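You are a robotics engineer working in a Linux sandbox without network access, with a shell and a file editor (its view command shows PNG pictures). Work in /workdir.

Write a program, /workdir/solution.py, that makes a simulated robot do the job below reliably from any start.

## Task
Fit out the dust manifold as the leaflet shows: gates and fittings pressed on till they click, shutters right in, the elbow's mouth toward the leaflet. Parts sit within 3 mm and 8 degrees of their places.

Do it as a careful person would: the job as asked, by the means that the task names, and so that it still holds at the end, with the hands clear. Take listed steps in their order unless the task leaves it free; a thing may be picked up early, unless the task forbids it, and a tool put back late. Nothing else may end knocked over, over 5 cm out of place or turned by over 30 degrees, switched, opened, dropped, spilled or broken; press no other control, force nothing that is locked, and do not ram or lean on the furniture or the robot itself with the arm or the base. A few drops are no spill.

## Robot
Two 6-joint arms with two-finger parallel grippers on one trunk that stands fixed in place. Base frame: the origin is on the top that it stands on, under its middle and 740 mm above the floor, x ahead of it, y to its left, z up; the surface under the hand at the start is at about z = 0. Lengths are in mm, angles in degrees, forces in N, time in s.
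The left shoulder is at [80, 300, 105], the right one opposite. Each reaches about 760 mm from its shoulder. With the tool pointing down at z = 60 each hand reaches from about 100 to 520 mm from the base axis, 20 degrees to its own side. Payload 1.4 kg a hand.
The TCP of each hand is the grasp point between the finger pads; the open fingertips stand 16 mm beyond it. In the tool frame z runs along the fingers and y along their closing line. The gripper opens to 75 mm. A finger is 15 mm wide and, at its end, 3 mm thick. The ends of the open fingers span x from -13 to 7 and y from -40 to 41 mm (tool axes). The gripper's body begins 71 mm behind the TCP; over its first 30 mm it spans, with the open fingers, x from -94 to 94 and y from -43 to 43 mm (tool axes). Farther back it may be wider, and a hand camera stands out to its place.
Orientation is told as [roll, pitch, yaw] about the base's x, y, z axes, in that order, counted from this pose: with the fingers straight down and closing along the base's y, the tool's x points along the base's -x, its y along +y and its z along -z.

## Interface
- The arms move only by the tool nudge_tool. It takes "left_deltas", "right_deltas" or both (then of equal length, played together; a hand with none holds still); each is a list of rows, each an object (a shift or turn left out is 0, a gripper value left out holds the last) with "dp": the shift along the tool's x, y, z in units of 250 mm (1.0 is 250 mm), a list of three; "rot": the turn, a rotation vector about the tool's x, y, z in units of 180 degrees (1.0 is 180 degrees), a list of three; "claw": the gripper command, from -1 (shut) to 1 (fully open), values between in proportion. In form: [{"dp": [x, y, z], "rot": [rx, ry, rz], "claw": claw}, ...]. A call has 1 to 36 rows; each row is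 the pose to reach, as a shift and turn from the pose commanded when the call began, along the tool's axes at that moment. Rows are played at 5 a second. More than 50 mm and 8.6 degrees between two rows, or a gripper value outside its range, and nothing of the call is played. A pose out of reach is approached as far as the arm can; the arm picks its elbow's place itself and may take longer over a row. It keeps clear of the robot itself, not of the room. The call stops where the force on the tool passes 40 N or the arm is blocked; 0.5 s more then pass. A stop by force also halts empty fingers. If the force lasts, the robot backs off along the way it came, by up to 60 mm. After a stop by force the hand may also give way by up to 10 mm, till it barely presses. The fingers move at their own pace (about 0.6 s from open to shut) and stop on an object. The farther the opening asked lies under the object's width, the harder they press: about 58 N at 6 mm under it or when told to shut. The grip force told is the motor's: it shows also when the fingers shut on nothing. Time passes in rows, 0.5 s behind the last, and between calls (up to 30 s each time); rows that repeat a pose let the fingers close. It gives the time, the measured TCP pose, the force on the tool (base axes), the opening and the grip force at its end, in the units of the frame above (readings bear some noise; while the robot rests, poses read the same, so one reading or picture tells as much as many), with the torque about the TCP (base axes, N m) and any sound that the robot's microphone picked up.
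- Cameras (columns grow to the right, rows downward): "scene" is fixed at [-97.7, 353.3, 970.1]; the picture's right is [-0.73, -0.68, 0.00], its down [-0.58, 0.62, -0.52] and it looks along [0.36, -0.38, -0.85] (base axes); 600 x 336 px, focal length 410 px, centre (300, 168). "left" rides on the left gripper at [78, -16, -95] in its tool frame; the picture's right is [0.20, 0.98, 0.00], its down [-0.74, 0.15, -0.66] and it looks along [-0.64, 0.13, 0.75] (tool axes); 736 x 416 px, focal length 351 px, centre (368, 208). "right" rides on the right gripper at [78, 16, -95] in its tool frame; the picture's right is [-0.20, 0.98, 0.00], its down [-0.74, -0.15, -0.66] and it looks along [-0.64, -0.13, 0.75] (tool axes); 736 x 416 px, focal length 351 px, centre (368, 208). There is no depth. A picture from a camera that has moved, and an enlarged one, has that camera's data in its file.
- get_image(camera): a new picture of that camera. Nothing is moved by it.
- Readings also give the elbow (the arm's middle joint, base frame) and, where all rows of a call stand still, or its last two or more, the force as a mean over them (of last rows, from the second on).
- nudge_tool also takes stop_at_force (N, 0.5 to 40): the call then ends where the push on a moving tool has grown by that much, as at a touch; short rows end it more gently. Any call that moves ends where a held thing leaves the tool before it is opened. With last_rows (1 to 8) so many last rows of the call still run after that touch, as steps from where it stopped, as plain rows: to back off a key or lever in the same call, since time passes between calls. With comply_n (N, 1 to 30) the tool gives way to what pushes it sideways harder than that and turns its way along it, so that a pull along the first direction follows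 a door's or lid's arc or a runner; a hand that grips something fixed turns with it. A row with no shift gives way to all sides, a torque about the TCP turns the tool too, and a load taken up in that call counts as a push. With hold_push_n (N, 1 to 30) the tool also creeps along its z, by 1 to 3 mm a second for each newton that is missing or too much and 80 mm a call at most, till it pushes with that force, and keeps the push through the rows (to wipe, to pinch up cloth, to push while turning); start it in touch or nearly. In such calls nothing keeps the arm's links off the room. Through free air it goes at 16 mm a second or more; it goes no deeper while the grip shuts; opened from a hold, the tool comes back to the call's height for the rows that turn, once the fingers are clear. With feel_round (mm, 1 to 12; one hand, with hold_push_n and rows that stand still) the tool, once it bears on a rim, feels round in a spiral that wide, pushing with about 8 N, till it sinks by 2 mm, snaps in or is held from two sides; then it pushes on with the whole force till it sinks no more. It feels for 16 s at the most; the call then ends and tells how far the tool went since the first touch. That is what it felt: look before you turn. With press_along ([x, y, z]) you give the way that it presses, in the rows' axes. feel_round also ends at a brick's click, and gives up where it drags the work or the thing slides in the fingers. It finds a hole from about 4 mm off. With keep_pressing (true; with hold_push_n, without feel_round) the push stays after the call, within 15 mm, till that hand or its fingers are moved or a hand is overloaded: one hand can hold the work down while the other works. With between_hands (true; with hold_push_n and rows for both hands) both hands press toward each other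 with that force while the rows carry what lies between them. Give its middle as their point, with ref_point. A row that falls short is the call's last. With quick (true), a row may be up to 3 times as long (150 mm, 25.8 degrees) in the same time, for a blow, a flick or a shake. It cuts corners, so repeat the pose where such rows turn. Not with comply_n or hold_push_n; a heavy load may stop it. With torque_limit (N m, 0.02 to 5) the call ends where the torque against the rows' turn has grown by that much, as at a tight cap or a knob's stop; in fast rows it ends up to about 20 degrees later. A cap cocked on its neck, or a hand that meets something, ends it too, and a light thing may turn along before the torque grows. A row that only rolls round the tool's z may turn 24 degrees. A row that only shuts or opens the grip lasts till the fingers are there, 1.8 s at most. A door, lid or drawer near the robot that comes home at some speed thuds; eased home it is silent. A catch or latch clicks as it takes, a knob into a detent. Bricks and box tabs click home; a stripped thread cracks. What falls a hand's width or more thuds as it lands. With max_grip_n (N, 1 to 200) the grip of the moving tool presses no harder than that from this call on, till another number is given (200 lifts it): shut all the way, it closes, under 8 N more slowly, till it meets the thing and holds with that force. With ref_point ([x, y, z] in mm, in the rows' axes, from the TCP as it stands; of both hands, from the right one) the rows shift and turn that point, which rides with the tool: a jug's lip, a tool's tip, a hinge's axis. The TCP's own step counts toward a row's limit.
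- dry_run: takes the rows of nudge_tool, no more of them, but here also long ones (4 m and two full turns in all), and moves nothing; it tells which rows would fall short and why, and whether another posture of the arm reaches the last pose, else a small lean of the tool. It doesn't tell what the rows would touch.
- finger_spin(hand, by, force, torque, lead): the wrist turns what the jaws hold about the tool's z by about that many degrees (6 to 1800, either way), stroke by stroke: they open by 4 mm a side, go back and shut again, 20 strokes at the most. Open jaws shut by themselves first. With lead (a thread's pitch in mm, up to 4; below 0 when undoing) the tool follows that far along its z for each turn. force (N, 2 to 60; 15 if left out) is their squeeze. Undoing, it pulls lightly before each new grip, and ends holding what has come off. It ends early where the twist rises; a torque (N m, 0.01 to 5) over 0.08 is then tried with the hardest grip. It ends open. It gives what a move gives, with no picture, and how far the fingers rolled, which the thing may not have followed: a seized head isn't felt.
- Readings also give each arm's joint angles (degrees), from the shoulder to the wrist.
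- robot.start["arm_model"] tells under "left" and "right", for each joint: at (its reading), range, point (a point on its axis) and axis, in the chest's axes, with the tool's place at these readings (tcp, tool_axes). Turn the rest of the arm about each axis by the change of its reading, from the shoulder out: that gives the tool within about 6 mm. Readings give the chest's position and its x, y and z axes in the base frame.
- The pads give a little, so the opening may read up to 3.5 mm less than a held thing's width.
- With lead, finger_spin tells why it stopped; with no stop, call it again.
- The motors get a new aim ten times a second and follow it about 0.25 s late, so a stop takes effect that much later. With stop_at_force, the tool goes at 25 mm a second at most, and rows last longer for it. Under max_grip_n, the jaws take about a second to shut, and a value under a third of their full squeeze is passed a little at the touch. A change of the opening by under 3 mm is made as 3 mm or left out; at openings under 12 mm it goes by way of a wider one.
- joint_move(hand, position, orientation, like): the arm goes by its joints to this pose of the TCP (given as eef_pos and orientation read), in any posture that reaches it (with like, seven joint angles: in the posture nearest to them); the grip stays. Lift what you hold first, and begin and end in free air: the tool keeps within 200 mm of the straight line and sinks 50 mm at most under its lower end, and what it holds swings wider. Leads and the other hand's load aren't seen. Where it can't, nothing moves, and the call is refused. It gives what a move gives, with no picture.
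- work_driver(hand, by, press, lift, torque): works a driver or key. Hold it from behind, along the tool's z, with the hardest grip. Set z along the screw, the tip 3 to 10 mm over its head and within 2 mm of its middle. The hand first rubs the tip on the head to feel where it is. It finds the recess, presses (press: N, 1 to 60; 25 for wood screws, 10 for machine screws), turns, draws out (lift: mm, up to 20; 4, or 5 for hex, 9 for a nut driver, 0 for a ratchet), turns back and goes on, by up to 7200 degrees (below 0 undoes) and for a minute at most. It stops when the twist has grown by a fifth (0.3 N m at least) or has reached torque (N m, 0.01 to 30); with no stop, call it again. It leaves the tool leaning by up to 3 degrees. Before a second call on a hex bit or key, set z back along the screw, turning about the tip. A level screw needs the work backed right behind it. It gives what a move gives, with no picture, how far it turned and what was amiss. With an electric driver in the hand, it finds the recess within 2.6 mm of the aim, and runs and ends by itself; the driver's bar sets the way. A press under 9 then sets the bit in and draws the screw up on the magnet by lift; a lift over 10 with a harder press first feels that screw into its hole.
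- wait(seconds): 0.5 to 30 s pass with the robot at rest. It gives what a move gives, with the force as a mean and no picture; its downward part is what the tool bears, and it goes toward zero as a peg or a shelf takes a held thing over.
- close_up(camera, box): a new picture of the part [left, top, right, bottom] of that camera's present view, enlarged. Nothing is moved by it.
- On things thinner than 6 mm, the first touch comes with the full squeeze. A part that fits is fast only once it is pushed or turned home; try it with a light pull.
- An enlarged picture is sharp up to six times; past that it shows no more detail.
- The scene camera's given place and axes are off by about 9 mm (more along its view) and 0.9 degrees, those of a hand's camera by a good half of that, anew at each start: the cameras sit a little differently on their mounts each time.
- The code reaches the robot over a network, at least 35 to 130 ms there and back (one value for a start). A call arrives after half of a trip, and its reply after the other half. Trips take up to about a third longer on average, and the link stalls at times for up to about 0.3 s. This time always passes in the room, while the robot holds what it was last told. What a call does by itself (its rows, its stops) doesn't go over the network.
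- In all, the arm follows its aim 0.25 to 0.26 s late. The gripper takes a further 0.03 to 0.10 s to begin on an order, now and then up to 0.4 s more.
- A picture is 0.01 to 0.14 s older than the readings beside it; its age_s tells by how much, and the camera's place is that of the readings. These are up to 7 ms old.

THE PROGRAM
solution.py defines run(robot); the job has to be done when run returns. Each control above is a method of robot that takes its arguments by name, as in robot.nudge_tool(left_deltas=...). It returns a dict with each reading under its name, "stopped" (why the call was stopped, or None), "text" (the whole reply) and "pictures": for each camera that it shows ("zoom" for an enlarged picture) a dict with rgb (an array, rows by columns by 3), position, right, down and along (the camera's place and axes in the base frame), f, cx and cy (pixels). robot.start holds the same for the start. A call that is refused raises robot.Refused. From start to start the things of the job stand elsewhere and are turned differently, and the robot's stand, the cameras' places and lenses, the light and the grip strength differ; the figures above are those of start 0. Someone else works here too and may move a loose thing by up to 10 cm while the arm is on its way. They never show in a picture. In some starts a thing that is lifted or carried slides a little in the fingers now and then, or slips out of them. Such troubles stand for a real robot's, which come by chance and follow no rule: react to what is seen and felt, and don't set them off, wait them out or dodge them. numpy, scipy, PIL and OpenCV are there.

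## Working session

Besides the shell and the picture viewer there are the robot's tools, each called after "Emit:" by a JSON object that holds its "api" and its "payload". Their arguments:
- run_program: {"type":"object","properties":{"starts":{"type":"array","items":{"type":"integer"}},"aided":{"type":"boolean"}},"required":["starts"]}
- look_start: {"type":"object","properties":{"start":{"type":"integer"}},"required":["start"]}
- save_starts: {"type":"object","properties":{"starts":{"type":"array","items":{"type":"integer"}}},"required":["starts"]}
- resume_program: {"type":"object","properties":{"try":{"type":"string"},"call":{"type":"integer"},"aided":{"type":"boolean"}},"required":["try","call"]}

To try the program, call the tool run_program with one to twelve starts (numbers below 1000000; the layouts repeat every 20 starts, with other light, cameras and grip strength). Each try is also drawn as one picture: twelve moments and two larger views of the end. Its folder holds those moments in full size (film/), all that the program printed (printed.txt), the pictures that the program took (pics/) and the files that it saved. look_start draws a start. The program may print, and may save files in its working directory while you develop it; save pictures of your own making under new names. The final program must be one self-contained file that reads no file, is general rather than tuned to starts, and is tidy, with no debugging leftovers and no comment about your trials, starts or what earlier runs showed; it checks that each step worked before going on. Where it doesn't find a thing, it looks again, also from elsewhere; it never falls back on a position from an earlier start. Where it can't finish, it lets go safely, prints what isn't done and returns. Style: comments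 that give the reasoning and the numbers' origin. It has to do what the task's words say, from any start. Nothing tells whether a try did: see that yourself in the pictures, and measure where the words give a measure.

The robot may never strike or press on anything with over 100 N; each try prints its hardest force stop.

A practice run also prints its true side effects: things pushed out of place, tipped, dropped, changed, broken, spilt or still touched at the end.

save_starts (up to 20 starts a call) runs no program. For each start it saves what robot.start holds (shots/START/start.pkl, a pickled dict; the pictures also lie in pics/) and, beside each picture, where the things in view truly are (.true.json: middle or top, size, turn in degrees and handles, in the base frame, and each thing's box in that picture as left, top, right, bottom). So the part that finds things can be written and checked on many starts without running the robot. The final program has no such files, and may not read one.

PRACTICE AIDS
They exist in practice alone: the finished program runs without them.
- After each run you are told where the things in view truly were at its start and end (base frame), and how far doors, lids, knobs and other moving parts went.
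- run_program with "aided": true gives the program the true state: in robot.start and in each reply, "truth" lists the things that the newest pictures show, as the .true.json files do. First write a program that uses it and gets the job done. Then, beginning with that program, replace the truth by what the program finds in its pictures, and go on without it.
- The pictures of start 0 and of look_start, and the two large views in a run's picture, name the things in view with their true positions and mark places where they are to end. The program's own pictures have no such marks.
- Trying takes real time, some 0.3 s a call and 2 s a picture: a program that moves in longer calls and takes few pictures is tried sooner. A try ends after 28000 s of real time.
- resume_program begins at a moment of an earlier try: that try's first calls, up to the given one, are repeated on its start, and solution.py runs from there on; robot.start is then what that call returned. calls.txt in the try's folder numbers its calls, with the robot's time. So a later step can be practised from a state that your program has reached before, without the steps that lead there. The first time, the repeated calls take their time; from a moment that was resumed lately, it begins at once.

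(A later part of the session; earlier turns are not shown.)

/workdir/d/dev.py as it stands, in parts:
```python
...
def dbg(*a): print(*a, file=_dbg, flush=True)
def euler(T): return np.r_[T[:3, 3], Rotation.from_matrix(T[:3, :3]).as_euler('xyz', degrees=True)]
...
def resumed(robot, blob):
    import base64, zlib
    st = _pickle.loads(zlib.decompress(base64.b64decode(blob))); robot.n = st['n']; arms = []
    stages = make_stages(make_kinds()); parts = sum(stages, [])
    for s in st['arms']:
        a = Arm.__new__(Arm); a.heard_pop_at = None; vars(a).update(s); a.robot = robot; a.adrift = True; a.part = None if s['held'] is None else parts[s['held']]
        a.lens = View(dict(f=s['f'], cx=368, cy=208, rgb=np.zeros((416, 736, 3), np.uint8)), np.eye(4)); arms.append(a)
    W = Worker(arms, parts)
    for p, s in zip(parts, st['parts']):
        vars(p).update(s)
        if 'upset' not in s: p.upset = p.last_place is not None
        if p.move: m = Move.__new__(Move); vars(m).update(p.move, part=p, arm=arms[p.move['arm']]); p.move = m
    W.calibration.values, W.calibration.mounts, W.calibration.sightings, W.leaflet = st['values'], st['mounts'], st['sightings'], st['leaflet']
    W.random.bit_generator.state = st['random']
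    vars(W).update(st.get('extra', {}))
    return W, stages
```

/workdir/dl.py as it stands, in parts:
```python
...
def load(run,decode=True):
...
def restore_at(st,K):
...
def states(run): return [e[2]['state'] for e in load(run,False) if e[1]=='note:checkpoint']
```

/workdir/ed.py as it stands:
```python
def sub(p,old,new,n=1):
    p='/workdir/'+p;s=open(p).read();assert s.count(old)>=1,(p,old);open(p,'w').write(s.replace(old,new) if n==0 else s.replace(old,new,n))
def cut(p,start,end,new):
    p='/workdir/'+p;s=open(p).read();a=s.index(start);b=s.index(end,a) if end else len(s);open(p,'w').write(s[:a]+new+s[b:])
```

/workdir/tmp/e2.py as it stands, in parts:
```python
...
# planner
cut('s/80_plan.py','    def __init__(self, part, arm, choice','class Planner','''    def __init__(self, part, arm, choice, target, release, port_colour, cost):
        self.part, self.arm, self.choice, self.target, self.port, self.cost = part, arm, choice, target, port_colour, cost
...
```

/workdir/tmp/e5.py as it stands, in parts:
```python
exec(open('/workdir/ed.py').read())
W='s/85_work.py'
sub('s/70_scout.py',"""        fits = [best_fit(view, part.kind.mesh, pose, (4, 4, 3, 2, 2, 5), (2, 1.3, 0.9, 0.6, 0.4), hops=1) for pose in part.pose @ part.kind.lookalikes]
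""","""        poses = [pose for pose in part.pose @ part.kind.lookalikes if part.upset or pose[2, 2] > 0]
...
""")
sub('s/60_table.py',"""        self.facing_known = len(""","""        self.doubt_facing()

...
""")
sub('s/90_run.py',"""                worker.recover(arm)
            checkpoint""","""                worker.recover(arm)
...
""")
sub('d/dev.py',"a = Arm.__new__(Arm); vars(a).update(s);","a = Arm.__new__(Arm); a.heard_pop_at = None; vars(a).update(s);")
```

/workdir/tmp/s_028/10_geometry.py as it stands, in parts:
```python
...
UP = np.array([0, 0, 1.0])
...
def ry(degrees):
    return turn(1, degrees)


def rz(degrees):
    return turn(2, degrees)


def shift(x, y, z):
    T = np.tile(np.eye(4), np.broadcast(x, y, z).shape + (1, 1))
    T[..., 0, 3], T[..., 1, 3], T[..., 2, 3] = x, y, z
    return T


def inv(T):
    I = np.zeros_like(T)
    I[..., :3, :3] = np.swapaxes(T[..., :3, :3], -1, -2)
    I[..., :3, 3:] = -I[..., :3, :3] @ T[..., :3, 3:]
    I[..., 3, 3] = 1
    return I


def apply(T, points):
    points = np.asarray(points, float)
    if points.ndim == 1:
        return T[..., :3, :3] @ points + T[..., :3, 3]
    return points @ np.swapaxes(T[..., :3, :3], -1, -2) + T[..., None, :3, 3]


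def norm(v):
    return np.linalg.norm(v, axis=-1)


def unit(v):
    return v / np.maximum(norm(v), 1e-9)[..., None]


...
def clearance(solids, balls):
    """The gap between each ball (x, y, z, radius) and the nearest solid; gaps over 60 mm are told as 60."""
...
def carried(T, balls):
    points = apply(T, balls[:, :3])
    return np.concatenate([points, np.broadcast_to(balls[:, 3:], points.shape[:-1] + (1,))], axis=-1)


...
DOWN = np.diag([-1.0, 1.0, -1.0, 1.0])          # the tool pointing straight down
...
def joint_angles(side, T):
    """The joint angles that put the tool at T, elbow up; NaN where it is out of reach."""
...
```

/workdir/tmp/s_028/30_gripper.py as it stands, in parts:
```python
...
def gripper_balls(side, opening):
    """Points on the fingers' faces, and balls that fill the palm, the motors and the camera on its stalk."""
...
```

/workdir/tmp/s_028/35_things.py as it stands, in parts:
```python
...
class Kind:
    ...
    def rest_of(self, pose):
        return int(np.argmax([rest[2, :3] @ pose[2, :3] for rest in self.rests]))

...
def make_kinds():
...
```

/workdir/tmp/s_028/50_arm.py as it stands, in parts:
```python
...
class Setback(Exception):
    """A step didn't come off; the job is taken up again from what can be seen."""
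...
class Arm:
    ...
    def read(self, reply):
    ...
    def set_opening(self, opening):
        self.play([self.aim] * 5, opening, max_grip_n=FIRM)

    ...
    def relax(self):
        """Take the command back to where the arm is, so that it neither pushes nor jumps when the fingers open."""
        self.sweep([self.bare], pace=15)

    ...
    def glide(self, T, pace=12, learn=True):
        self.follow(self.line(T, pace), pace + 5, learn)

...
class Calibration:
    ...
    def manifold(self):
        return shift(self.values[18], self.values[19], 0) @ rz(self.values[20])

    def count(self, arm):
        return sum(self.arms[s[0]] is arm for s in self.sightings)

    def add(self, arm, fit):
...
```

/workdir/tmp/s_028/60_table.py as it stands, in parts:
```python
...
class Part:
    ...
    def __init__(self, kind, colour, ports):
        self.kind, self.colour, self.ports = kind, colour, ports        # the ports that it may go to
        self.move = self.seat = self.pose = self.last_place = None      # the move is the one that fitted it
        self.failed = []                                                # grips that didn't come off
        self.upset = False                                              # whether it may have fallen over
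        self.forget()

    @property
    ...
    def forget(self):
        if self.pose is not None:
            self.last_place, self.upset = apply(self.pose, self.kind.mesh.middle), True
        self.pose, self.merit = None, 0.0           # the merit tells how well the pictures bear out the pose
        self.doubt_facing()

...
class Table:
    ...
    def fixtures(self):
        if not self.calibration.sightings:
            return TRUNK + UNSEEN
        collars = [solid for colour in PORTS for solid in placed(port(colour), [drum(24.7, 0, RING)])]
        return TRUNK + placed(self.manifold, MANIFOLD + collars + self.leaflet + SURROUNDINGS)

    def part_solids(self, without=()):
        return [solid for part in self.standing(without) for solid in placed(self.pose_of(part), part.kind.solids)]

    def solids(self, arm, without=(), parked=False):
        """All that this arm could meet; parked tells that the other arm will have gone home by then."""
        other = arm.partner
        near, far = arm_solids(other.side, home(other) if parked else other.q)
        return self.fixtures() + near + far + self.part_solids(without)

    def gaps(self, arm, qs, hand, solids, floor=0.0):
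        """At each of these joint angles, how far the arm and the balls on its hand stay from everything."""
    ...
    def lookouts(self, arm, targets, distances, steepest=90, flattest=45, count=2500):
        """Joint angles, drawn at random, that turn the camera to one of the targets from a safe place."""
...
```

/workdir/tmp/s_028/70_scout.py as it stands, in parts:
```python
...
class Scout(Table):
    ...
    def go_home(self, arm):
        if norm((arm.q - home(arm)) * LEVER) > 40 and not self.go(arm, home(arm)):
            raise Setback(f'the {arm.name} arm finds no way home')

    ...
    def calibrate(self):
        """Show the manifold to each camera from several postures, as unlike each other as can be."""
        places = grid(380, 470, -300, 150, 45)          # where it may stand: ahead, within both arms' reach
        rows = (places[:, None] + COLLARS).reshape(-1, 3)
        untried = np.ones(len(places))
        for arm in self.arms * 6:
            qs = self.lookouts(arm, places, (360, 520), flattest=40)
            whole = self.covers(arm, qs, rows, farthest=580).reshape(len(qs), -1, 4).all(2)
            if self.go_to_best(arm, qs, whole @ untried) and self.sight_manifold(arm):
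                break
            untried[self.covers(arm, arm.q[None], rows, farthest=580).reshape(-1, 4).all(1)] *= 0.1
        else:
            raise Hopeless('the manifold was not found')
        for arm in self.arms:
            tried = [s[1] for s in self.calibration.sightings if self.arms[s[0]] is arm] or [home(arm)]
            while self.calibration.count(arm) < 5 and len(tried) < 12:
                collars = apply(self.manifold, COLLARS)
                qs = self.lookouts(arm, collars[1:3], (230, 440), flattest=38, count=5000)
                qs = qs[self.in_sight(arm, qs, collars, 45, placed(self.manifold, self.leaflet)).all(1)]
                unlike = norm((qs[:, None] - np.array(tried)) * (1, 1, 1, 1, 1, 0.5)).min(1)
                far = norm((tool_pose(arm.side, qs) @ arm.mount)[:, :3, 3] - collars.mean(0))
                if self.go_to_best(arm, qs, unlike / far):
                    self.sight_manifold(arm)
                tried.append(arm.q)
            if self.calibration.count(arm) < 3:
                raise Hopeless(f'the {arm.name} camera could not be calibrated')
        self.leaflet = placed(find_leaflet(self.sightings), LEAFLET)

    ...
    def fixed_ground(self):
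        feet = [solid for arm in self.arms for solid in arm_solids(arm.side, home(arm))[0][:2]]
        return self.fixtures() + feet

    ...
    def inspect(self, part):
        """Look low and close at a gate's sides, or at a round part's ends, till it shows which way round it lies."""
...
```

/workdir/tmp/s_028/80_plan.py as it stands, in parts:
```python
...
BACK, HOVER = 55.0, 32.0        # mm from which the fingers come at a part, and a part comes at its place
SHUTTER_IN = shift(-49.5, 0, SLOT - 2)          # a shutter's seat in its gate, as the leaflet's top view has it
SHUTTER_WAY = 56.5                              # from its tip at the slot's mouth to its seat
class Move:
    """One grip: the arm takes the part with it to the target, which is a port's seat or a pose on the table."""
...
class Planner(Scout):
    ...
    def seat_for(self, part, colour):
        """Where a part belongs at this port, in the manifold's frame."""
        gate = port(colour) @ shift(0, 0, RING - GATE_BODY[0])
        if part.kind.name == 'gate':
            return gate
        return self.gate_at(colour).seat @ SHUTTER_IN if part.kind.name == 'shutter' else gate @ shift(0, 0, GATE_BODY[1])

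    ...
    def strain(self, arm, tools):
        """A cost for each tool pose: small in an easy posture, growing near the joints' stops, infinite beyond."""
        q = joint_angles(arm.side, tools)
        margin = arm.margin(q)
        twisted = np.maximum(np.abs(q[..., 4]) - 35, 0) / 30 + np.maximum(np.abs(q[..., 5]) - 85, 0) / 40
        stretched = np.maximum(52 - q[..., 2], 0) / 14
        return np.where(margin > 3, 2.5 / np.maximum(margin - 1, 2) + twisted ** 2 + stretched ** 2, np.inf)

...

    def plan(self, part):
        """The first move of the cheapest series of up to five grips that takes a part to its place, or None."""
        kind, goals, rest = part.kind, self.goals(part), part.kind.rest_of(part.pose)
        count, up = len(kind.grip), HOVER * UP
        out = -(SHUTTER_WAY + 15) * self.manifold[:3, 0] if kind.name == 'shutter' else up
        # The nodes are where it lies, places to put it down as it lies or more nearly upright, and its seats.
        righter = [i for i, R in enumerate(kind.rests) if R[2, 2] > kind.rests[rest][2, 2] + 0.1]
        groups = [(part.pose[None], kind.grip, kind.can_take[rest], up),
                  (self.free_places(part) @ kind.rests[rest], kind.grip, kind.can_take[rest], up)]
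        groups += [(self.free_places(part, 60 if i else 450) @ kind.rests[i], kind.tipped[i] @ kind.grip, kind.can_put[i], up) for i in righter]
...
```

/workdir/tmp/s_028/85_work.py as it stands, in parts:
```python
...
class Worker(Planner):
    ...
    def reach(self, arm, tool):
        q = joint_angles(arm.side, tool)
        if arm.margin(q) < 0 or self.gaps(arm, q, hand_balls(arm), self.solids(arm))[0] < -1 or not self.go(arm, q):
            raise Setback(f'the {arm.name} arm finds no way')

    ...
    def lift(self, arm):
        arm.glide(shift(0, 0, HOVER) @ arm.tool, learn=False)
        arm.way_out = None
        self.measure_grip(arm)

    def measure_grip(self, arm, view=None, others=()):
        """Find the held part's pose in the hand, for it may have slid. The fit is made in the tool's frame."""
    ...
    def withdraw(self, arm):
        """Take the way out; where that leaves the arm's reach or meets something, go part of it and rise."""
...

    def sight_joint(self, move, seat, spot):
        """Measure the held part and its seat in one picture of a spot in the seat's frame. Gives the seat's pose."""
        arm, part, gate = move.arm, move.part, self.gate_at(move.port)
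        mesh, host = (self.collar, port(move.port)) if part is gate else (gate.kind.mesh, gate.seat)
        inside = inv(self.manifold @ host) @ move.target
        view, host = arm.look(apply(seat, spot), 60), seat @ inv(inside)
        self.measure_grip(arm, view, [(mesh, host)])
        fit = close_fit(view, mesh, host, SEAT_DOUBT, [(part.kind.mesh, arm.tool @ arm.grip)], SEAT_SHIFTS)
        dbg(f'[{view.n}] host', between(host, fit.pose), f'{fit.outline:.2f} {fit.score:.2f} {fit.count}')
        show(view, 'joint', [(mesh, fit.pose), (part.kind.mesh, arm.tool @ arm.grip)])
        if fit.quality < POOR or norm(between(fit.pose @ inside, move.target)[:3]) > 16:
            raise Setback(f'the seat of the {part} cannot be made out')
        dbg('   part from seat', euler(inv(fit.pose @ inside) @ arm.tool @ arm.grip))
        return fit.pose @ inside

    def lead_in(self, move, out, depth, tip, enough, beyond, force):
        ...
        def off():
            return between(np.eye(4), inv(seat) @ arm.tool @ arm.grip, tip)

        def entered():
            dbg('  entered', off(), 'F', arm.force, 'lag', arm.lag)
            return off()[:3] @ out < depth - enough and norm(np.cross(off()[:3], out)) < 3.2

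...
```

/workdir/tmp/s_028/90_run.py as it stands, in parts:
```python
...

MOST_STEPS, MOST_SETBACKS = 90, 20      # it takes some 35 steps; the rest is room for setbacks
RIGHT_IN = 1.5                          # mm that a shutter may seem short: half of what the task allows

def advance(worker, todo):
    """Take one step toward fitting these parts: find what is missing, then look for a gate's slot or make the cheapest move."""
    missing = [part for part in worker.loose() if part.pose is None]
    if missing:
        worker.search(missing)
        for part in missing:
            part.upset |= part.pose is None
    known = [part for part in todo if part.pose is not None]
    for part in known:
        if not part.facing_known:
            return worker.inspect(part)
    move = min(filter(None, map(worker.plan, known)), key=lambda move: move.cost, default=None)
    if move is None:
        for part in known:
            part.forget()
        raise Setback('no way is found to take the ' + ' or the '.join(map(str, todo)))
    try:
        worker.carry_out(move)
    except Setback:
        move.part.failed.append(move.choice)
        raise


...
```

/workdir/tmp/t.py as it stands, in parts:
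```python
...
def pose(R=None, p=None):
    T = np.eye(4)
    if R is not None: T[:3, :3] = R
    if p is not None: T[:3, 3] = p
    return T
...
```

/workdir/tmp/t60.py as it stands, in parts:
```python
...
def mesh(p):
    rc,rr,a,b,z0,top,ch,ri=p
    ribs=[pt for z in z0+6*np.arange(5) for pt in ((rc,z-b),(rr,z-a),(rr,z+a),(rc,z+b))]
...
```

```bash
cd /workdir && export OMP_NUM_THREADS=1 OPENBLAS_NUM_THREADS=1; cat > tmp/t86.py <<'E'
exec(open('/workdir/dl.py').read())
for run in ('027_start16','027_start56','028_start76','019_start16'):
    seen=[]
    for n,name,kw,r in load(run,False):
        for t in r.get('truth') or []:
            if ('blanking' in t['name'] or 'manifold' in t['name']) and (t['name'],t['centre']) not in [s[1:] for s in seen]: seen.append((n,t['name'],t['centre']))
    print(run,seen[:6])
E
python3 tmp/t86.py; ls runs | grep -E "start(36|16|56)$"; grep -n "SETBACK" -B4 runs/028_start47/debug.txt | grep -A4 -B12 "did not click" | cut -c1-210
```

```text
027_start16 [(0, 'blanking cap', [55.0, -459.0, 12.0]), (600, 'blanking cap', [55.0, -458.0, 12.0]), (601, 'blanking cap', [56.0, -462.0, 43.0]), (603, 'blanking cap', [50.0, -457.0, 81.0]), (604, 'blanking cap', [292.0, -264.0, 89.0]), (605, 'blanking cap', [238.0, -64.0, 74.0])]
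027_start56 [(0, 'blanking cap', [55.0, -459.0, 12.0]), (795, 'blanking cap', [56.0, -459.0, 12.0]), (796, 'blanking cap', [56.0, -460.0, 44.0]), (797, 'blanking cap', [56.0, -460.0, 45.0]), (798, 'blanking cap', [-26.0, -581.0, 93.0]), (799, 'blanking cap', [301.0, -434.0, 100.0])]
028_start76 [(0, 'blanking cap', [55.0, -459.0, 12.0])]
019_start16 [(0, 'blanking cap', [55.0, -459.0, 12.0]), (654, 'blanking cap', [54.0, -458.0, 12.0]), (655, 'blanking cap', [54.0, -460.0, 46.0]), (657, 'blanking cap', [50.0, -471.0, 101.0]), (658, 'blanking cap', [181.0, -573.0, 75.0]), (659, 'blanking cap', [174.0, -565.0, 40.0])]
009_start16
010_start16
011_start16
012_start36
019_start16
020_start16
023_start56
024_start56
027_start16
027_start56
125:[283] SETBACK the red gate is not where it was
--
187-[395] refind steel shutter [ 0.38 -0.14  0.84 -0.17 -0.12  0.29] 0.67 0.72 130 [59, 59, 59]
188-   run [ 0.56  0.64 -0.43  0.18 -0.22  0.17] lag [ 0.33  0.57  1.03 -1.1   1.05 -0.65]
189-  width 25.5 25.6 grip off [ 0.3   0.66 -0.51 -0.18  0.11  0.26]
190-[400] in hand [ 0.26 -0.9  -1.1   0.41  0.    0.77] 0.65 0.70 91 41 25.5
191:[401] SETBACK the right arm was stopped: stopped in row 6 (right hand): the held thing left the tool; the commanded pose is now the measured one
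--
307-  pressed 25 [-1.49  0.34 -1.2   0.28 -0.56 -0.14] F [ 1.   1.2 19.3] lag [-0.4   5.55  4.77  6.42 -1.16  0.96] 
308-  pressed 31 [-2.09  1.12 -6.56 -0.18  1.66  0.01] F [ 0.   1.7 27.8] lag [-0.43  8.24  5.69  7.7  -1.38  0.93] 
309-  pressed 36 [-1.77  1.12 -6.47  0.29  0.06  0.07] F [ 1.2  2.6 28.3] lag [-0.42  7.88  6.82  9.51 -1.35  0.89] 
310-  pressed 41 [-1.05 -0.54 -0.59 -0.28  1.17 -0.14] F [-0.6 -0.1  8.9] lag [0. 0. 0. 0. 0. 0.] 
311:[606] SETBACK the white cap did not click
--
380-[744] refind black elbow [-1.05 -0.92  0.19 -0.1   0.06 -0.04] 0.77 0.69 245 [130, 130]
381-   run [-0.6   0.43  0.87 -0.11  0.44 -0.29] lag [-0.24  1.36  0.77 -0.43  0.41  0.39]
382-  width 48.5 49.0 grip off [ 0.21  0.66  0.92 -0.39  0.33 -0.15]
```

```bash
cd /workdir && export OMP_NUM_THREADS=1 OPENBLAS_NUM_THREADS=1; cat tmp/t55.py; cat > tmp/t87.py <<'E'
exec(open('/workdir/dl.py').read())
seen=set()
for d in sorted(glob.glob('runs/0[12]*'))[::-1]:
    s=int(d.split('start')[1])
    if s in seen or not os.path.exists(d+'/debug.txt'): continue
    ls=[l for l in open(d+'/debug.txt') if l.startswith('== red gate') and ' to red' in l]
    if not ls: continue
    seen.add(s);v=np.array(ls[0].split('[')[1].split(']')[0].split(),float)
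    print(s,s%20,v[[0,1,5]].round(1),end=' | ')
E
python3 tmp/t87.py | tr '|' '\n' | sort -k2,2n -k1,1n | paste - - - ; sed -n 296,322p runs/028_start47/debug.txt | cut -c1-200
```

```text
exec(open('/workdir/dl.py').read())
K=make_kinds()
for n,k in K.items(): print(n,len(k.grip),k.scraping.sum(),[o.sum() for o in k.can_take])
rng=np.random.default_rng(0)
for run,idx in (('019_start10',4),('019_start16',9)):
  st=states(run)[2]
  for trial in range(12):
    S=restore_at(st,K)
    yaw0=S.calibration.values[20];D=shift(*rng.normal(0,8,2),0)@rz(rng.uniform(-4.5,4.5)-yaw0) if trial else np.eye(4)
    M=D@S.manifold;S.calibration.values=S.calibration.values.copy();S.calibration.values[18:]=M[0,3],M[1,3],heading(M[:3,0])
    for a in S.arms: a.offset=rng.normal(0,[2,1,1,3,3,3]) if trial else a.offset
    for p in S.parts: p.pose=D@p.pose
    for g in S.parts[:4]: g.seat=S.seat_for(g,g.colour);g.move=Move(g,S.arms[0],0,g.pose,g.pose,g.colour,0)
    if idx>8:
        for g,c in zip(S.parts[4:8],PORTS): g.seat=S.seat_for(g,c);g.move=Move(g,S.arms[0],0,g.pose,g.pose,c,0)
    p=S.parts[idx];t=time.time();m=S.plan(p)
    print(run,euler(p.pose)[[0,1,5]],m and (m.arm.name,m.width,p.kind.lean[m.choice%len(p.kind.grip)],round(m.cost,1),joint_angles(m.arm.side,p.pose@m.grip).round()),round(time.time()-t,1))
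 	 0 0 [423.   29.5  -0.9] 	 1 1 [472.3  82.2  -0.2] 
 41 1 [473.8  80.   -0.7] 	 2 2 [477.7 181.5  -0.6] 	 42 2 [476.4 182.6  -0.6] 
 3 3 [434.5 130.4  -1. ] 	 43 3 [429.  131.7  -0.6] 	 4 4 [421.8 134.8   0.2] 
 44 4 [423.1 133.6  -0.4] 	 5 5 [376.2 146.9   2. ] 	 45 5 [374.4 145.    1.6] 
 6 6 [472.  196.7   1.1] 	 46 6 [472.5 196.6   1.3] 	 7 7 [472.6  69.5  -2.8] 
 27 7 [470.5  70.   -2.4] 	47 7 [471.1  70.6  -2.4] 	 8 8 [421.7  45.8   1.4] 
 9 9 [466.6  37.1   0.1] 	 29 9 [465.2  38.5   0.2] 	 10 10 [456.8 143.9   1.1] 
 30 10 [457.3 143.5   0.9] 	 50 10 [449.6 144.    0.9] 	 11 11 [471.4 215.    3.5] 
 31 11 [472.6 214.4   3.5] 	 12 12 [474.4 -16.9   0.1] 	 13 13 [466.1  37.7  -0.1] 
 33 13 [467.3  34.1  -0.3] 	 14 14 [471.   40.3   0.6] 	 34 14 [470.9  38.6   0.6] 
 15 15 [465.5 191.4   0.8] 	 35 15 [461.1 191.    1.2] 	 16 16 [486.2 -92.3   3.6] 
 56 16 [485.5 -91.5   3.4] 	 17 17 [482.7  -3.1   1.5] 	 37 17 [479.8  -0.7   1.7] 
 18 18 [467.5 189.3   0.6] 	 38 18 [467.  190.8   0.9] 	 58 18 [468.8 186.8   0.4] 
 19 19 [478.8 181.5  -0.1] 	 39 19 [479.1 182.2  -0.1] 	 59 19 [479.7 180.3  -0.4] 
   part from seat [ 0.63  1.48 45.48  0.56 -2.84 -0.23]
   run [ 0.68  0.81 -3.78 -0.02  0.92 -1.  ] lag [-0.37 -1.34  0.18 -0.43  0.89  0.4 ]
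   run [-0.02  0.75 -1.81 -0.08  0.07  0.04] lag [-0.3  -1.6   0.62 -0.82  0.84  0.47]
   run [-0.21 -0.65 -0.45 -0.01 -0.39  0.31] lag [-0.36 -2.11  1.41 -1.46  0.88  0.82]
[597] in hand [ 0.88  0.22 -1.31 -0.16  1.8   0.11] 0.79 0.67 123 60 47.4
[597] host [-0.2   0.16  1.24 -0.04  0.02  0.01] 0.75 0.53 156
   part from seat [-1.27  0.26 22.02 -0.28  2.16 -0.36]
  entered [-0.02 -0.15  3.62 -0.14  0.03  0.2 ] F [2.1 1.1 0.3] lag [-0.38 -2.02  1.36 -1.45  0.92  0.56]
  entered [-0.02 -0.15  3.62 -0.14  0.03  0.2 ] F [2.1 1.1 0.3] lag [-0.38 -2.02  1.36 -1.45  0.92  0.56]
  pressed 12 [-0.13  0.11  1.38  0.54 -0.7   0.05] F [ 1.8  1.3 10.4] lag [-0.25  2.04  2.7   2.72  0.52 -0.83] 
  pressed 19 [-0.67  1.9  -0.17 -0.04  0.62 -0.03] F [-0.2 -0.9 17.4] lag [ 0.13  5.75  3.46  4.64 -1.13 -0.51] 
  pressed 25 [-1.49  0.34 -1.2   0.28 -0.56 -0.14] F [ 1.   1.2 19.3] lag [-0.4   5.55  4.77  6.42 -1.16  0.96] 
  pressed 31 [-2.09  1.12 -6.56 -0.18  1.66  0.01] F [ 0.   1.7 27.8] lag [-0.43  8.24  5.69  7.7  -1.38  0.93] 
  pressed 36 [-1.77  1.12 -6.47  0.29  0.06  0.07] F [ 1.2  2.6 28.3] lag [-0.42  7.88  6.82  9.51 -1.35  0.89] 
  pressed 41 [-1.05 -0.54 -0.59 -0.28  1.17 -0.14] F [-0.6 -0.1  8.9] lag [0. 0. 0. 0. 0. 0.] 
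[606] SETBACK the white cap did not click
  put down -3 [-0.24  0.02  2.56 -0.15 -0.18 -0.34] lag [ 0.17  1.49  1.37 -2.22 -0.82 -0.33] [-0.2  0.4  7.9]
[621] refind white cap [ 1.59 -1.55 -2.62 -1.02  0.27 -1.22] 0.58 0.48 190 [59, 59, 59]
[621] checkpoint step
== white cap right lean 22 width 49 to blue [ 459.67 -199.15   89.1     0.      0.     12.58] from [ 319.93 -217.1    -0.06   -0.75   -0.75  -60.24]
[624] refind white cap [-0.97  0.37 -0.75 -0.06  0.33  1.12] 0.54 0.47 188 [55, 55, 54]
[626] refind white cap [ 0.2  -0.42  0.41  0.    0.07  0.01] 0.55 0.46 188 [55, 55, 55]
   run [-0.68  0.78  0.1  -0.25  0.11 -0.01] lag [-0.16  1.05  0.57 -0.53 -1.25  0.55]
  width 48.5 49 grip off [-0.9   0.2   0.48 -0.21  0.15  0.07]
[631] in hand [-0.14 -0.11 -2.21 -0.15  1.65  0.05] 0.64 0.53 135 48 48.5
[636] in hand [-0.61 -0.18  1.06 -0.06 -1.58 -0.03] 0.77 0.63 136 61 48.5
[636] host [ 0.87 -2.08 -1.66 -0.05  0.14  0.06] 0.79 0.63 244
```

```bash
cd /workdir && grep -B14 "cannot be made out which" runs/028_start39/debug.txt | cut -c1-160; grep -B12 "cannot be made out which" runs/027_start42/debug.txt | cut -c1-160;  grep -B8 -A5 "no way is found" runs/028_start39/debug.txt | cut -c1-200; grep -B22 -A12 "does not go into" runs/028_start33/debug.txt | cut -c1-170
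```

```text
[41] sight right 0.47 q [ 30.  19.  84.  42.  28. -49.] miss [-0.34 -0.37  1.26 -0.09  0.37 -0.18] -> [-0.1  -0.27  0.83 -0.07  0.21 -0.14]
[43] sight right 0.48 q [ 31.  36.  55.  63.  25. -45.] miss [ 1.12 -0.88  0.87 -0.2   0.35 -0.24] -> [ 1.03 -0.71  0.64 -0.14  0.28 -0.17]
[43] checkpoint step
slot red gate [109  72 123  72] 0.66 63
[63] checkpoint step
slot yellow gate [101  73  95  79] 0.66 66
[66] checkpoint step
slot green gate [74 81 53 90] 0.50 70
[70] checkpoint step
slot blue gate [-14 -13  -9  -7] 0.10 74
slot blue gate [-18  -9 -10  -9] 0.10 78
slot blue gate [-17 -21 -17 -29] 0.05 83
slot blue gate [-19 -11 -10 -11] 0.08 87
slot blue gate [-14 -16 -14 -23] 0.08 92
[92] SETBACK it cannot be made out which way round the blue gate lies
[23] sight left 0.40 q [-59.  24.  84.  72.  53. -97.] miss [-1.11  0.61 -1.63  0.15 -0.68 -0.03] -> [-0.43  0.6  -1.14  0.16 -0.54 -0.01]
[29] sight right 0.46 q [ 63.  14.  93.  51. -48.  99.] miss [  4.13 -12.48  -2.95   2.78   0.44  -3.73] -> [ 0.02 -0.02 -0.02  0.01 -0.    0.  ]
[32] sight right 0.46 q [ 43.  29.  61.  62.   4. -57.] miss [-4.54 -2.17 -1.82 -1.19  1.47 -0.87] -> [ 0.46 -0.    0.39 -0.14  0.21 -0.07]
[34] sight right 0.48 q [29. 25. 57. 81. 11. 26.] miss [-0.35  2.01  1.91  0.05  0.17  0.13] -> [ 0.14  0.85  1.26 -0.    0.09  0.04]
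[36] sight right 0.46 q [ 12.  26.  60.  84.  39. -19.] miss [ 1.88 -0.87  0.57 -0.    0.29 -0.07] -> [ 1.22 -0.42  0.42  0.01  0.26 -0.03]
[40] sight right 0.39 q [ 52.  36.  49.  82. -30. 109.] miss [-2.48  0.86 -1.   -0.06  0.01 -0.02] -> [-1.58  0.68 -0.58 -0.01 -0.1  -0.01]
[40] checkpoint step
slot red gate [-13 -14 -15 -14] 0.07 68
slot red gate [-10 -11 -15 -11] 0.09 71
slot red gate [-13 -24 -13 -17] 0.07 75
slot red gate [ -9 -15 -15 -10] 0.10 79
slot red gate [ -8 -16  -8  -9] 0.10 83
[83] SETBACK it cannot be made out which way round the red gate lies
[527] host [ 0.59  0.18 -0.17 -0.   -0.05 -0.15] 0.66 0.59 138
   part from seat [-62.57  -0.52  -0.24   0.04   0.16   0.17]
  entered [-48.88  -0.2    0.01   0.1   -0.01   0.1 ] F [-2.4 -0.7 -1.9] lag [-0.6   1.27 -1.82  0.9   0.71  0.55]
  entered [-42.25  -0.57   0.12   0.03  -1.37  -0.43] F [ 0.7  1.  -2. ] lag [-0.62 -2.39  0.33 -2.24  0.21  0.46]
  pushed 27 0 [-24.66  -0.35  -0.64   0.1   -0.39  -0.23] F [-3.1 -1.2 -2.2] lag [-0.64  0.97 -1.78 -0.41  0.2   0.62] 
  pushed 9 0 [-7.65 -0.81 -0.17  0.09  0.06  0.04] F [-2.5 -0.4 -2. ] lag [-0.58  0.95 -1.48 -0.95 -0.07  0.4 ] 
  pushed 0 0 [-2.11 -0.82 -0.12 -0.34  0.58  0.16] F [-5.3 -0.8 -2.1] lag [-0.83  0.95 -1.31 -1.74 -0.81  0.49] 
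[536] checkpoint step
[536] SETBACK no way is found to take the steel shutter
[536] checkpoint step
== steel shutter right lean 37 width 25.6 to green [429.25   2.27  78.5    0.     0.    -0.12] from [ 354.57 -103.15   -2.33   -0.05   -0.67   19.68]
[545] refind steel shutter [-0.88 -1.46  5.2   0.52 -3.03 -2.01] 0.36 0.50 139 [37, 34]
[547] refind steel shutter [ 2.4   0.65  1.6   1.45 -3.67 -0.16] 0.64 0.67 136 [57, 57]
   run [-1.22 -1.79 -2.71 -1.04  0.09  0.71] lag [-0.52  0.69 -1.02 -1.32  0.68 -0.37]
[580] host [ 0.15 -0.52  0.18  0.01 -0.   -0.06] 0.58 0.61 139
   part from seat [-61.12   0.02  -0.05  -0.15  -0.27  -0.28]
  entered [-55.98  -0.94  -3.44  -0.4    1.69   0.37] F [-3.  -1.1 -1.2] lag [-0.67  1.29 -1.63 -0.72 -0.18  0.77]
  entered [-56.1   -1.93  -3.88  -1.07   0.79  -0.05] F [-1.4  2.3  0.7] lag [-1.36 -2.01  0.22 -4.54 -2.08  1.11]
   run [ 0.15 -0.87 -0.7  -0.04  0.33 -0.05] lag [-0.63  1.38 -1.75  0.96  0.74  0.79]
   run [ 0.74  0.44  0.46 -0.07 -0.08  0.08] lag [-0.58  1.47 -1.95  0.96  0.62  0.85]
[588] in hand [ 0.24  0.07  0.67 -0.    1.21 -0.12] 0.55 0.65 93 37 25.0
[588] host [-0.77  0.62  0.02  0.01  0.01  0.02] 0.60 0.61 149
   part from seat [-61.17  -0.92  -0.3    0.02   1.27   0.02]
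   run [-0.09  0.35 -0.1   0.27  0.03  0.  ] lag [-0.65  1.3  -1.72  0.75  0.85  0.84]
[591] in hand [-0.02 -0.05  0.   -0.23 -0.08  0.03] 0.57 0.66 93 38 25.0
[591] host [ 0.28 -0.16 -0.12  0.02  0.01 -0.09] 0.59 0.62 137
   part from seat [-61.16  -0.4    0.11  -0.06  -0.12   0.14]
  entered [-54.48  -0.27  -0.07  -0.09   1.05   0.61] F [-4.1 -2.2  0.8] lag [-0.85  1.87 -1.99 -0.21  0.17  0.64]
  entered [-36.85  -0.89   3.11  -0.17  -2.76  -0.7 ] F [ 1.4  1.9 -1.3] lag [-0.75 -2.08  0.22 -1.18 -0.61  0.62]
   run [-0.85 -0.48  0.87 -0.03 -0.17  0.17] lag [-0.57  0.97 -1.39 -1.15  0.71  0.96]
   run [-1.    0.32  0.88 -0.09 -0.18  0.03] lag [-0.41  0.88 -1.34 -1.1   0.51  0.8 ]
   run [ 0.83 -1.08 -0.64 -0.4  -0.08 -0.33] lag [-0.42  1.21 -1.59 -0.92  0.32  0.59]
   run [ 1.13 -0.14  0.82  0.16 -0.19 -0.06] lag [-0.51  1.06 -1.53 -1.14  0.43  0.7 ]
[603] in hand [ 0.35 -0.01  0.26  0.07  0.9   0.03] 0.62 0.69 94 41 25.0
[603] host [-0.33 -0.42 -0.1   0.01  0.02 -0.01] 0.59 0.60 151
   part from seat [-62.19   0.49  -0.3   -0.22   1.06  -0.  ]
[603] SETBACK the steel shutter does not go into its seat
  put down -9 [ 0.8   0.84  0.08  0.77 -0.36  0.1 ] lag [-0.38  2.02  1.23 -1.79 -1.24  0.55] [-1.4  0.1  7.5]
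[615] refind steel shutter [ 0.01  1.53 -1.08  0.43  0.22  0.14] 0.68 0.71 148 [68, 36, 68]
[615] checkpoint step
== steel shutter right lean 30 width 25.6 to yellow [417.4  -55.7   78.5    0.     0.    -0.26] from [318.03 -38.7   -1.29   0.22  -0.44  90.88]
[618] refind steel shutter [ 0.03  0.11  0.6  -0.14 -0.08 -0.02] 0.62 0.69 148 [64, 38, 64]
[620] refind steel shutter [-0.52  0.19  0.66  0.08  0.15  0.15] 0.59 0.68 142 [59, 59]
   run [ 0.16 -0.76 -0.58 -0.19 -0.06 -0.17] lag [ 0.52  1.09  0.61 -0.65 -0.88 -0.74]
  width 25.5 25.6 grip off [-1.03  0.26 -0.19 -0.14 -0.19 -0.12]
[625] in hand [-1.13 -0.34 -1.46  0.22 -0.34 -0.08] 0.53 0.64 89 34 25.5
[627] in hand [ 0.34 -0.03 -0.58 -0.32 -0.02  0.42] 0.59 0.72 89 39 25.5
[627] host [ 1.28  0.73  0.    0.04  0.18 -0.01] 0.65 0.63 151
   part from seat [-79.65  -0.11   1.68   0.51  -0.19   0.1 ]
```

```bash
cd /workdir && export OMP_NUM_THREADS=1 OPENBLAS_NUM_THREADS=1; cat > tmp/e.py <<'E'
exec(open('/workdir/ed.py').read())
sub('s/70_scout.py','''                qs = self.lookouts(arm, collars[1:3], (230, 440), flattest=38, count=5000)
''','''                # An arm that cannot get near the manifold looks from farther off.
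                farthest = 440 + 40 * (len(tried) - self.calibration.count(arm))
                qs = self.lookouts(arm, collars[1:3], (230, farthest), flattest=38, count=8000)
''')
sub('s/85_work.py',"norm(np.cross(off()[:3], out)) < 3.2","norm(np.cross(off()[:3], out)) < 4.5")
sub('s/60_table.py','''        self.upset = False                                              # whether it may have fallen over
''','''        self.upset = False                                              # whether it may have fallen over
        self.doubts = 0                                                 # how often its pose was given up since it was last held
''')
sub('s/60_table.py','''            self.last_place, self.upset = apply(self.pose, self.kind.mesh.middle), True
''','''            self.last_place, self.upset, self.doubts = apply(self.pose, self.kind.mesh.middle), True, self.doubts + 1
''')
sub('s/85_work.py','''        arm.way_out = None
        self.measure_grip(arm)
''','''        arm.way_out, arm.part.doubts = None, 0
        self.measure_grip(arm)
''')
sub('s/80_plan.py','''    def plan(self, part):
''','''    def stroke_for(self, part):
        """An arm, and its tool's poses, for coming down behind a part and pushing it some 7 cm toward the open table."""
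        points = apply(part.pose, part.kind.mesh.at)
        x, y, _ = points[points[:, 2] > 10].mean(0)
        yaw, lean, behind = self.random.uniform((-180, -40, 30), (180, 30, 70), (900, 3)).T[..., None]
        ways = shift(x, y, 8) @ rz(yaw)
        # The fingers push with their flat fronts, which end 7 mm before and 16 mm beyond the TCP.
        tools = ways @ shift(behind - (15, 0, 0, 30, 60, 90), 0, (70, 25, 0, 0, 0, 0)) @ ry(lean) @ DOWN @ shift(-7, 0, -16)
        passed = carried(ways[:, 0], np.array([(-far, 0, 12, 28.0) for far in (20, 45, 70)]))
        room = clearance(self.fixed_ground() + self.part_solids([part]), passed).mean(1)
        afar = norm(passed[:, -1, :3] - apply(self.manifold, (-200, 0, 0)))
        costs = np.array([self.strain(arm, tools).max(1) for arm in self.arms]) - room / 8 + afar / 40
        for k, i in zip(*np.unravel_index(np.argsort(costs, axis=None)[:300], costs.shape)):
            arm = self.arms[k]
            qs, hand = joint_angles(arm.side, tools[i]), gripper_balls(arm.side, FORK)
            if np.isfinite(costs[k, i]) and all(self.gaps(arm, way, hand, self.solids(arm, without, parked=True)).min() > 4
                                                for way, without in ((qs[:3], []), (qs[3:], [part]))):
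                return arm, tools[i]
        raise Setback(f'no way is found to push the {part} into the open')

    def plan(self, part):
''')
sub('s/80_plan.py','''SHUTTER_IN = ''','''FORK = 18.0                     # an opening at which even a round part stays before the fingers that push it
SHUTTER_IN = ''')
sub('s/85_work.py','''    def sight_joint(''','''    def rake(self, part):
        """Push a part into the open, for it lies too tight or too askew to be taken."""
        part.doubts = 0
        arm, tools = self.stroke_for(part)
        dbg('== rake', part, arm.name, euler(part.pose), euler(tools[2]), euler(tools[-1]))
        self.go_home(arm.partner)
        arm.set_opening(FORK)
        self.reach(arm, tools[0])
        arm.way_out = 50 * UP + 15 * unit((tools[2] - tools[-1])[:3, 3])
        for tool in tools[[1, 2, -1]]:
            arm.glide(tool, pace=4, learn=False)
        arm.relax()
        self.withdraw(arm)
        part.pose = shift(*(0.8 * (tools[-1] - tools[2])[:3, 3])) @ part.pose
        part.forget()

    def sight_joint(''')
sub('s/90_run.py','''    for part in known:
        if not part.facing_known:
''','''    for part in known:
        if part.doubts >= MOST_DOUBTS:
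            return worker.rake(part)
        if not part.facing_known:
''')
sub('s/90_run.py','''MOST_STEPS, MOST_SETBACKS = 90, 20      # it takes some 35 steps; the rest is room for setbacks
''','''MOST_STEPS, MOST_SETBACKS = 120, 30     # it takes some 35 steps; the rest is room for setbacks
MOST_DOUBTS = 4                         # a fall, or a part that someone has moved, accounts for up to three
''')
sub('d/full.py',"        if 'upset' not in s:","        p.doubts = s.get('doubts', 0)\n        if 'upset' not in s:") if "if 'upset' not in s:" in open('/workdir/d/full.py').read() else sub('d/dev.py',"        if 'upset' not in s:","        p.doubts = s.get('doubts', 0)\n        if 'upset' not in s:")
E
python3 tmp/e.py; cat > tmp/t88.py <<'E'
exec(open('/workdir/dl.py').read())
K=make_kinds()
for run,idx,lo in (('027_start13',9,700),('027_start15',3,210),('028_start39',None,530)):
  for st in [s for s in states(run) if s['n']>lo][:6]:
    S=restore_at(st,K);p=S.parts[idx] if idx else next((p for p in S.parts[4:8] if not p.fitted),None)
    if p is None or p.pose is None or p.fitted: continue
    t=time.time()
    try: a,T=S.stroke_for(p);print(run,st['n'],str(p),euler(p.pose).round(),a.name,T[2,:3,3].round(),T[-1,:3,3].round(),joint_angles(a.side,T[2]).round(),round(time.time()-t,1))
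    except Setback as e: print(run,st['n'],euler(p.pose).round(),e,round(time.time()-t,1))
E
python3 tmp/t88.py
```

```text
027_start13 708 [ 558. -393.   27.  180.   75.  -51.] no way is found to push the grey reducer into the open 0.8
028_start39 536 [ 425.  -78.   17. -180.   14. -162.] no way is found to push the steel shutter into the open 1.6
```

```bash
cd /workdir && export OMP_NUM_THREADS=1 OPENBLAS_NUM_THREADS=1; cat > tmp/t89.py <<'E'
exec(open('/workdir/dl.py').read())
import inspect,textwrap
K=make_kinds()
src=textwrap.dedent(inspect.getsource(Planner.stroke_for)).split('    for k, i in zip')[0]+'    return locals()\n';exec(src)
for run,idx,lo in (('027_start13',9,700),('028_start39',None,530)):
    st=[s for s in states(run) if s['n']>lo][0]
    S=restore_at(st,K);p=S.parts[idx] if idx else next((p for p in S.parts[4:8] if not p.fitted),None)
    v=stroke_for(S,p);c=v['costs'];print(run,np.isfinite(c).sum(1),euler(S.manifold),v['x'],v['y'],[ (euler(S.manifold@f).round(),s) for f,s in S.leaflet]);n=0
    for k,i in zip(*np.unravel_index(np.argsort(c,axis=None)[:300], c.shape)):
        if not np.isfinite(c[k,i]): break
        a=S.arms[k];qs=joint_angles(a.side,v['tools'][i]);H=gripper_balls(a.side,FORK);n+=1
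        g1=S.gaps(a,qs,H,S.solids(a,[p],parked=True));g2=S.gaps(a,qs[:3],H,S.solids(a,[],parked=True))
        if n<6 or min(g1.min(),g2.min())>-3: print(n,k,c[k,i].round(1),np.round([v['yaw'][i,0],v['lean'][i,0],v['behind'][i,0]]),g1.round(),g2.round())
E
python3 tmp/t89.py | head -50; python3 - <<'E'
exec(open('/workdir/dl.py').read())
L=load('028_start39',False);s=[]
for n,name,kw,r in L:
    if 440<n<560:
        for t in r.get('truth') or []:
            if 'shutter' in t['name'] and t['centre'][2]<60 and t['centre'] not in s: s.append(t['centre']);print(n,t)
E
```

```text
027_start13 [  0 142] [465.93 -97.3    0.     0.     0.    -0.08] 542.5731057296842 -373.41797304672673 [(array([ 679., -153.,   63.,    0.,   30.,   -2.]), (76.5, 214.0, 195.0, 0))]
1 1 5.8 [ 28. -39.  37.] [ 19.  -7. -19.   3.   8.   8.] [ 19.  -7. -19.]
2 1 5.8 [ 33. -37.  57.] [  3. -20. -32. -11.   8.   8.] [  3. -20. -32.]
3 1 5.9 [ 36. -38.  46.] [ 12. -15. -22.  -2.   8.   8.] [ 12. -15. -22.]
4 1 5.9 [ 25. -34.  56.] [  2. -24. -29. -12.   8.   8.] [  2. -24. -29.]
5 1 5.9 [ 25. -40.  53.] [  5. -21. -28. -10.   8.   8.] [  5. -21. -28.]
92 1 9.3 [-30. -23.  42.] [22.  6.  0.  2.  8.  2.] [22.  6.  0.]
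110 1 9.9 [-31. -21.  37.] [22.  6.  1.  1.  8.  2.] [22.  5. -2.]
124 1 12.3 [-88. -37.  54.] [39. 16.  3.  5.  1. -1.] [33. 15.  3.]
125 1 12.6 [-75. -26.  60.] [45. 30.  8.  8.  3.  5.] [37. 25.  8.]
028_start39 [ 73 350] [478.84  47.17   0.     0.     0.    -0.12] 421.5006303976074 -79.84713097342693 [(array([695.,  75.,  63.,   0.,  30.,   2.]), (76.5, 214.0, 195.0, 0))]
1 0 1.5 [-12. -40.  52.] [ -8. -24. -27. -18.   5.   8.] [ -8. -24. -27.]
2 1 1.5 [-12. -40.  52.] [ -8. -24. -27. -18.   5.   8.] [ -8. -24. -27.]
3 1 1.5 [-14. -29.  49.] [ -9. -24. -28. -19.  -4.   8.] [ -9. -24. -28.]
4 1 1.5 [-15. -34.  37.] [ -5. -23. -28.  -7.   8.   8.] [ -5. -23. -28.]
5 1 1.5 [ -9. -30.  58.] [-12. -24. -28. -28.  -3.   8.] [-12. -24. -28.]
441 {'name': 'gate shutter', 'centre': [380.0, -91.0, 15.0], 'size': [46.0, 76.0, 20.0], 'yaw': -78.0, 'tilt': 8, 'foot_top_z': [0.0, 30.0]}
444 {'name': 'gate shutter', 'centre': [195.0, -210.0, 10.0], 'size': [46.0, 76.0, 20.0], 'yaw': -42.0, 'tilt': 0, 'foot_top_z': [0.0, 20.0]}
460 {'name': 'gate shutter', 'centre': [382.0, -89.0, 15.0], 'size': [46.0, 76.0, 20.0], 'yaw': -72.0, 'tilt': 8, 'foot_top_z': [0.0, 31.0]}
486 {'name': 'gate shutter', 'centre': [196.0, -211.0, 10.0], 'size': [46.0, 76.0, 20.0], 'yaw': -41.0, 'tilt': 0, 'foot_top_z': [0.0, 20.0]}
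487 {'name': 'gate shutter', 'centre': [195.0, -210.0, 44.0], 'size': [46.0, 76.0, 20.0], 'yaw': -41.0, 'tilt': 0, 'foot_top_z': [34.0, 54.0]}
489 {'name': 'gate shutter', 'centre': [274.0, -45.0, 44.0], 'size': [46.0, 76.0, 20.0], 'yaw': 7.0, 'tilt': 1, 'foot_top_z': [34.0, 55.0]}
490 {'name': 'gate shutter', 'centre': [272.0, -46.0, 43.0], 'size': [46.0, 76.0, 20.0], 'yaw': 7.0, 'tilt': 1, 'foot_top_z': [33.0, 54.0]}
492 {'name': 'gate shutter', 'centre': [273.0, -46.0, 25.0], 'size': [46.0, 76.0, 20.0], 'yaw': 7.0, 'tilt': 1, 'foot_top_z': [14.0, 36.0]}
493 {'name': 'gate shutter', 'centre': [271.0, -47.0, 16.0], 'size': [46.0, 76.0, 20.0], 'yaw': 7.0, 'tilt': 1, 'foot_top_z': [5.0, 26.0]}
494 {'name': 'gate shutter', 'centre': [273.0, -47.0, 10.0], 'size': [46.0, 76.0, 20.0], 'yaw': 7.0, 'tilt': 0, 'foot_top_z': [0.0, 21.0]}
495 {'name': 'gate shutter', 'centre': [274.0, -50.0, 10.0], 'size': [46.0, 76.0, 20.0], 'yaw': 6.0, 'tilt': 1, 'foot_top_z': [0.0, 20.0]}
516 {'name': 'gate shutter', 'centre': [273.0, -50.0, 10.0], 'size': [46.0, 76.0, 20.0], 'yaw': 6.0, 'tilt': 0, 'foot_top_z': [0.0, 20.0]}
517 {'name': 'gate shutter', 'centre': [274.0, -49.0, 47.0], 'size': [46.0, 76.0, 20.0], 'yaw': 6.0, 'tilt': 0, 'foot_top_z': [36.0, 57.0]}
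554 {'name': 'gate shutter', 'centre': [382.0, -89.0, 16.0], 'size': [46.0, 76.0, 20.0], 'yaw': -72.0, 'tilt': 9, 'foot_top_z': [0.0, 31.0]}
555 {'name': 'gate shutter', 'centre': [381.0, -89.0, 46.0], 'size': [46.0, 76.0, 20.0], 'yaw': -72.0, 'tilt': 8, 'foot_top_z': [30.0, 61.0]}
557 {'name': 'gate shutter', 'centre': [312.0, -55.0, 49.0], 'size': [46.0, 76.0, 20.0], 'yaw': -63.0, 'tilt': 3, 'foot_top_z': [37.0, 62.0]}
```

```bash
cd /workdir && export OMP_NUM_THREADS=1 OPENBLAS_NUM_THREADS=1; cat > tmp/e.py <<'E'
exec(open('/workdir/ed.py').read())
cut('s/80_plan.py','    def stroke_for(','    def plan(','''    def stroke_for(self, part):
        """An arm, and its tool's poses, for coming down behind a part and pushing it toward the open table."""
        points, others = apply(part.pose, part.kind.mesh.at), self.fixed_ground() + self.part_solids([part])
        x, y, _ = points[points[:, 2] > 10].mean(0)
        yaw, lean, behind, aside, far = self.random.uniform((-180, -40, 25, -12, 35), (180, 30, 70, 12, 80), (2500, 5)).T[..., None]
        ways = shift(x, y, 9) @ rz(yaw)
        # The fingers push with their flat fronts, which end 7 mm before and 16 mm beyond the TCP.
        stroke = behind * (0.7, 1, 1, 0, 0, 0) + 25 * np.array([0, 0, 0, 1, 1, 1]) - far * (0, 0, 0, 0, 0.5, 1)
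        tools = ways @ shift(stroke, aside, (70, 25, 0, 0, 0, 0)) @ ry(lean) @ DOWN @ shift(-7, 0, -16)
        hand, passed = gripper_balls(1, FORK), (ways @ shift(-far * (0.4, 0.7, 1), 0, 12))[..., :3, 3]
        room = clearance(others, np.dstack([passed, np.full(passed.shape[:2], 28)])).mean(1)
        costs = np.array([self.strain(arm, tools).max(1) for arm in self.arms])
        costs += norm(passed[:, -1] - apply(self.manifold, (-200, 0, 0))) / 30 - room / 8
        for k, i in zip(*np.unravel_index(np.argsort(costs, axis=None)[:np.isfinite(costs).sum()], costs.shape)):
            # The hand alone is quick to check, and rules out most.
            if clearance(others, carried(tools[i, 2], hand)).min() > 0:
                arm = self.arms[k]
                qs = joint_angles(arm.side, tools[i])
                if all(self.gaps(arm, way, gripper_balls(arm.side, FORK), self.solids(arm, without, parked=True)).min() > 3
                       for way, without in ((qs[:3], []), (qs[3:], [part]))):
                    return arm, tools[i]
        raise Setback(f'no way is found to push the {part} into the open')

''')
E
python3 tmp/e.py; python3 tmp/t88.py; cat > tmp/t90.py <<'E'
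exec(open('/workdir/dl.py').read())
# strokes for parts dropped at random near fixtures
K=make_kinds();rng=np.random.default_rng(1);st=states('027_start15')[3];n=0;res=[]
while n<40:
    S=restore_at(st,K);p=S.parts[rng.choice([3,4,8,9,10,11])];k=p.kind
    p.pose=S.manifold@shift(rng.uniform(-150,120),rng.uniform(-330,300),0)@rz(rng.uniform(0,360))@k.rests[rng.integers(len(k.rests))]
    for g in S.parts[:4]:
        if g is not p: g.seat=S.seat_for(g,g.colour);g.move=Move(g,S.arms[0],0,g.pose,g.pose,g.colour,0)
    if k.name=='shutter':
        g=S.parts[3];g.seat=S.seat_for(g,g.colour);g.move=Move(g,S.arms[0],0,g.pose,g.pose,g.colour,0)
    elif k.name!='gate':
        g=S.parts[3];g.seat=S.seat_for(g,g.colour);g.move=Move(g,S.arms[0],0,g.pose,g.pose,g.colour,0)
    c=clearance(S.fixtures()+S.part_solids([p]),carried(p.pose,k.balls)).min()
    if not 0<c<12: continue
    n+=1;m=S.plan(p);t=time.time();loc=euler(inv(S.manifold)@p.pose@shift(*k.mesh.middle))[:2].round()
    if m: res.append(1);continue
    try: a,T=S.stroke_for(p);print(k.name,k.rest_of(p.pose),loc,a.name,(T[-1]-T[3])[:2,3].round(),joint_angles(a.side,T[2]).round(),round(time.time()-t,1))
    except Setback as e: print(k.name,k.rest_of(p.pose),loc,'NONE',round(time.time()-t,1))
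print(len(res),'of',n,'have a plan')
E
python3 tmp/t90.py
```

```text
027_start13 708 grey reducer [ 558. -393.   27.  180.   75.  -51.] right [ 539. -436.   26.] [ 534. -347.   26.] [ -8.  48.  62.  61. -39. -75.] 0.5
028_start39 536 [ 425.  -78.   17. -180.   14. -162.] no way is found to push the steel shutter into the open 2.9
cap 0 [  67. -209.] right [ -7. -35.] [16. 52. 54. 60. 27. 60.] 0.4
cap 2 [  18. -256.] right [-67. -42.] [14. 47. 60. 58.  5. 18.] 0.1
cuff 1 [ 71. 258.] left [-64. -21.] [ 3. 40. 76. 34.  8. 13.] 0.1
cap 1 [ 36. 213.] left [ 13. -38.] [10. 32. 88. 59. -7. 99.] 0.8
reducer 0 [ 40. 217.] left [ 13. -50.] [11. 39. 78. 63. -9. 93.] 0.6
gate 10 [ 47. 226.] left [ 11. -42.] [ 9. 38. 77. 65. -1. 96.] 0.5
34 of 40 have a plan<sys>:0: UserWarning: Gimbal lock detected. Setting third angle to zero since it is not possible to uniquely determine all angles.
```

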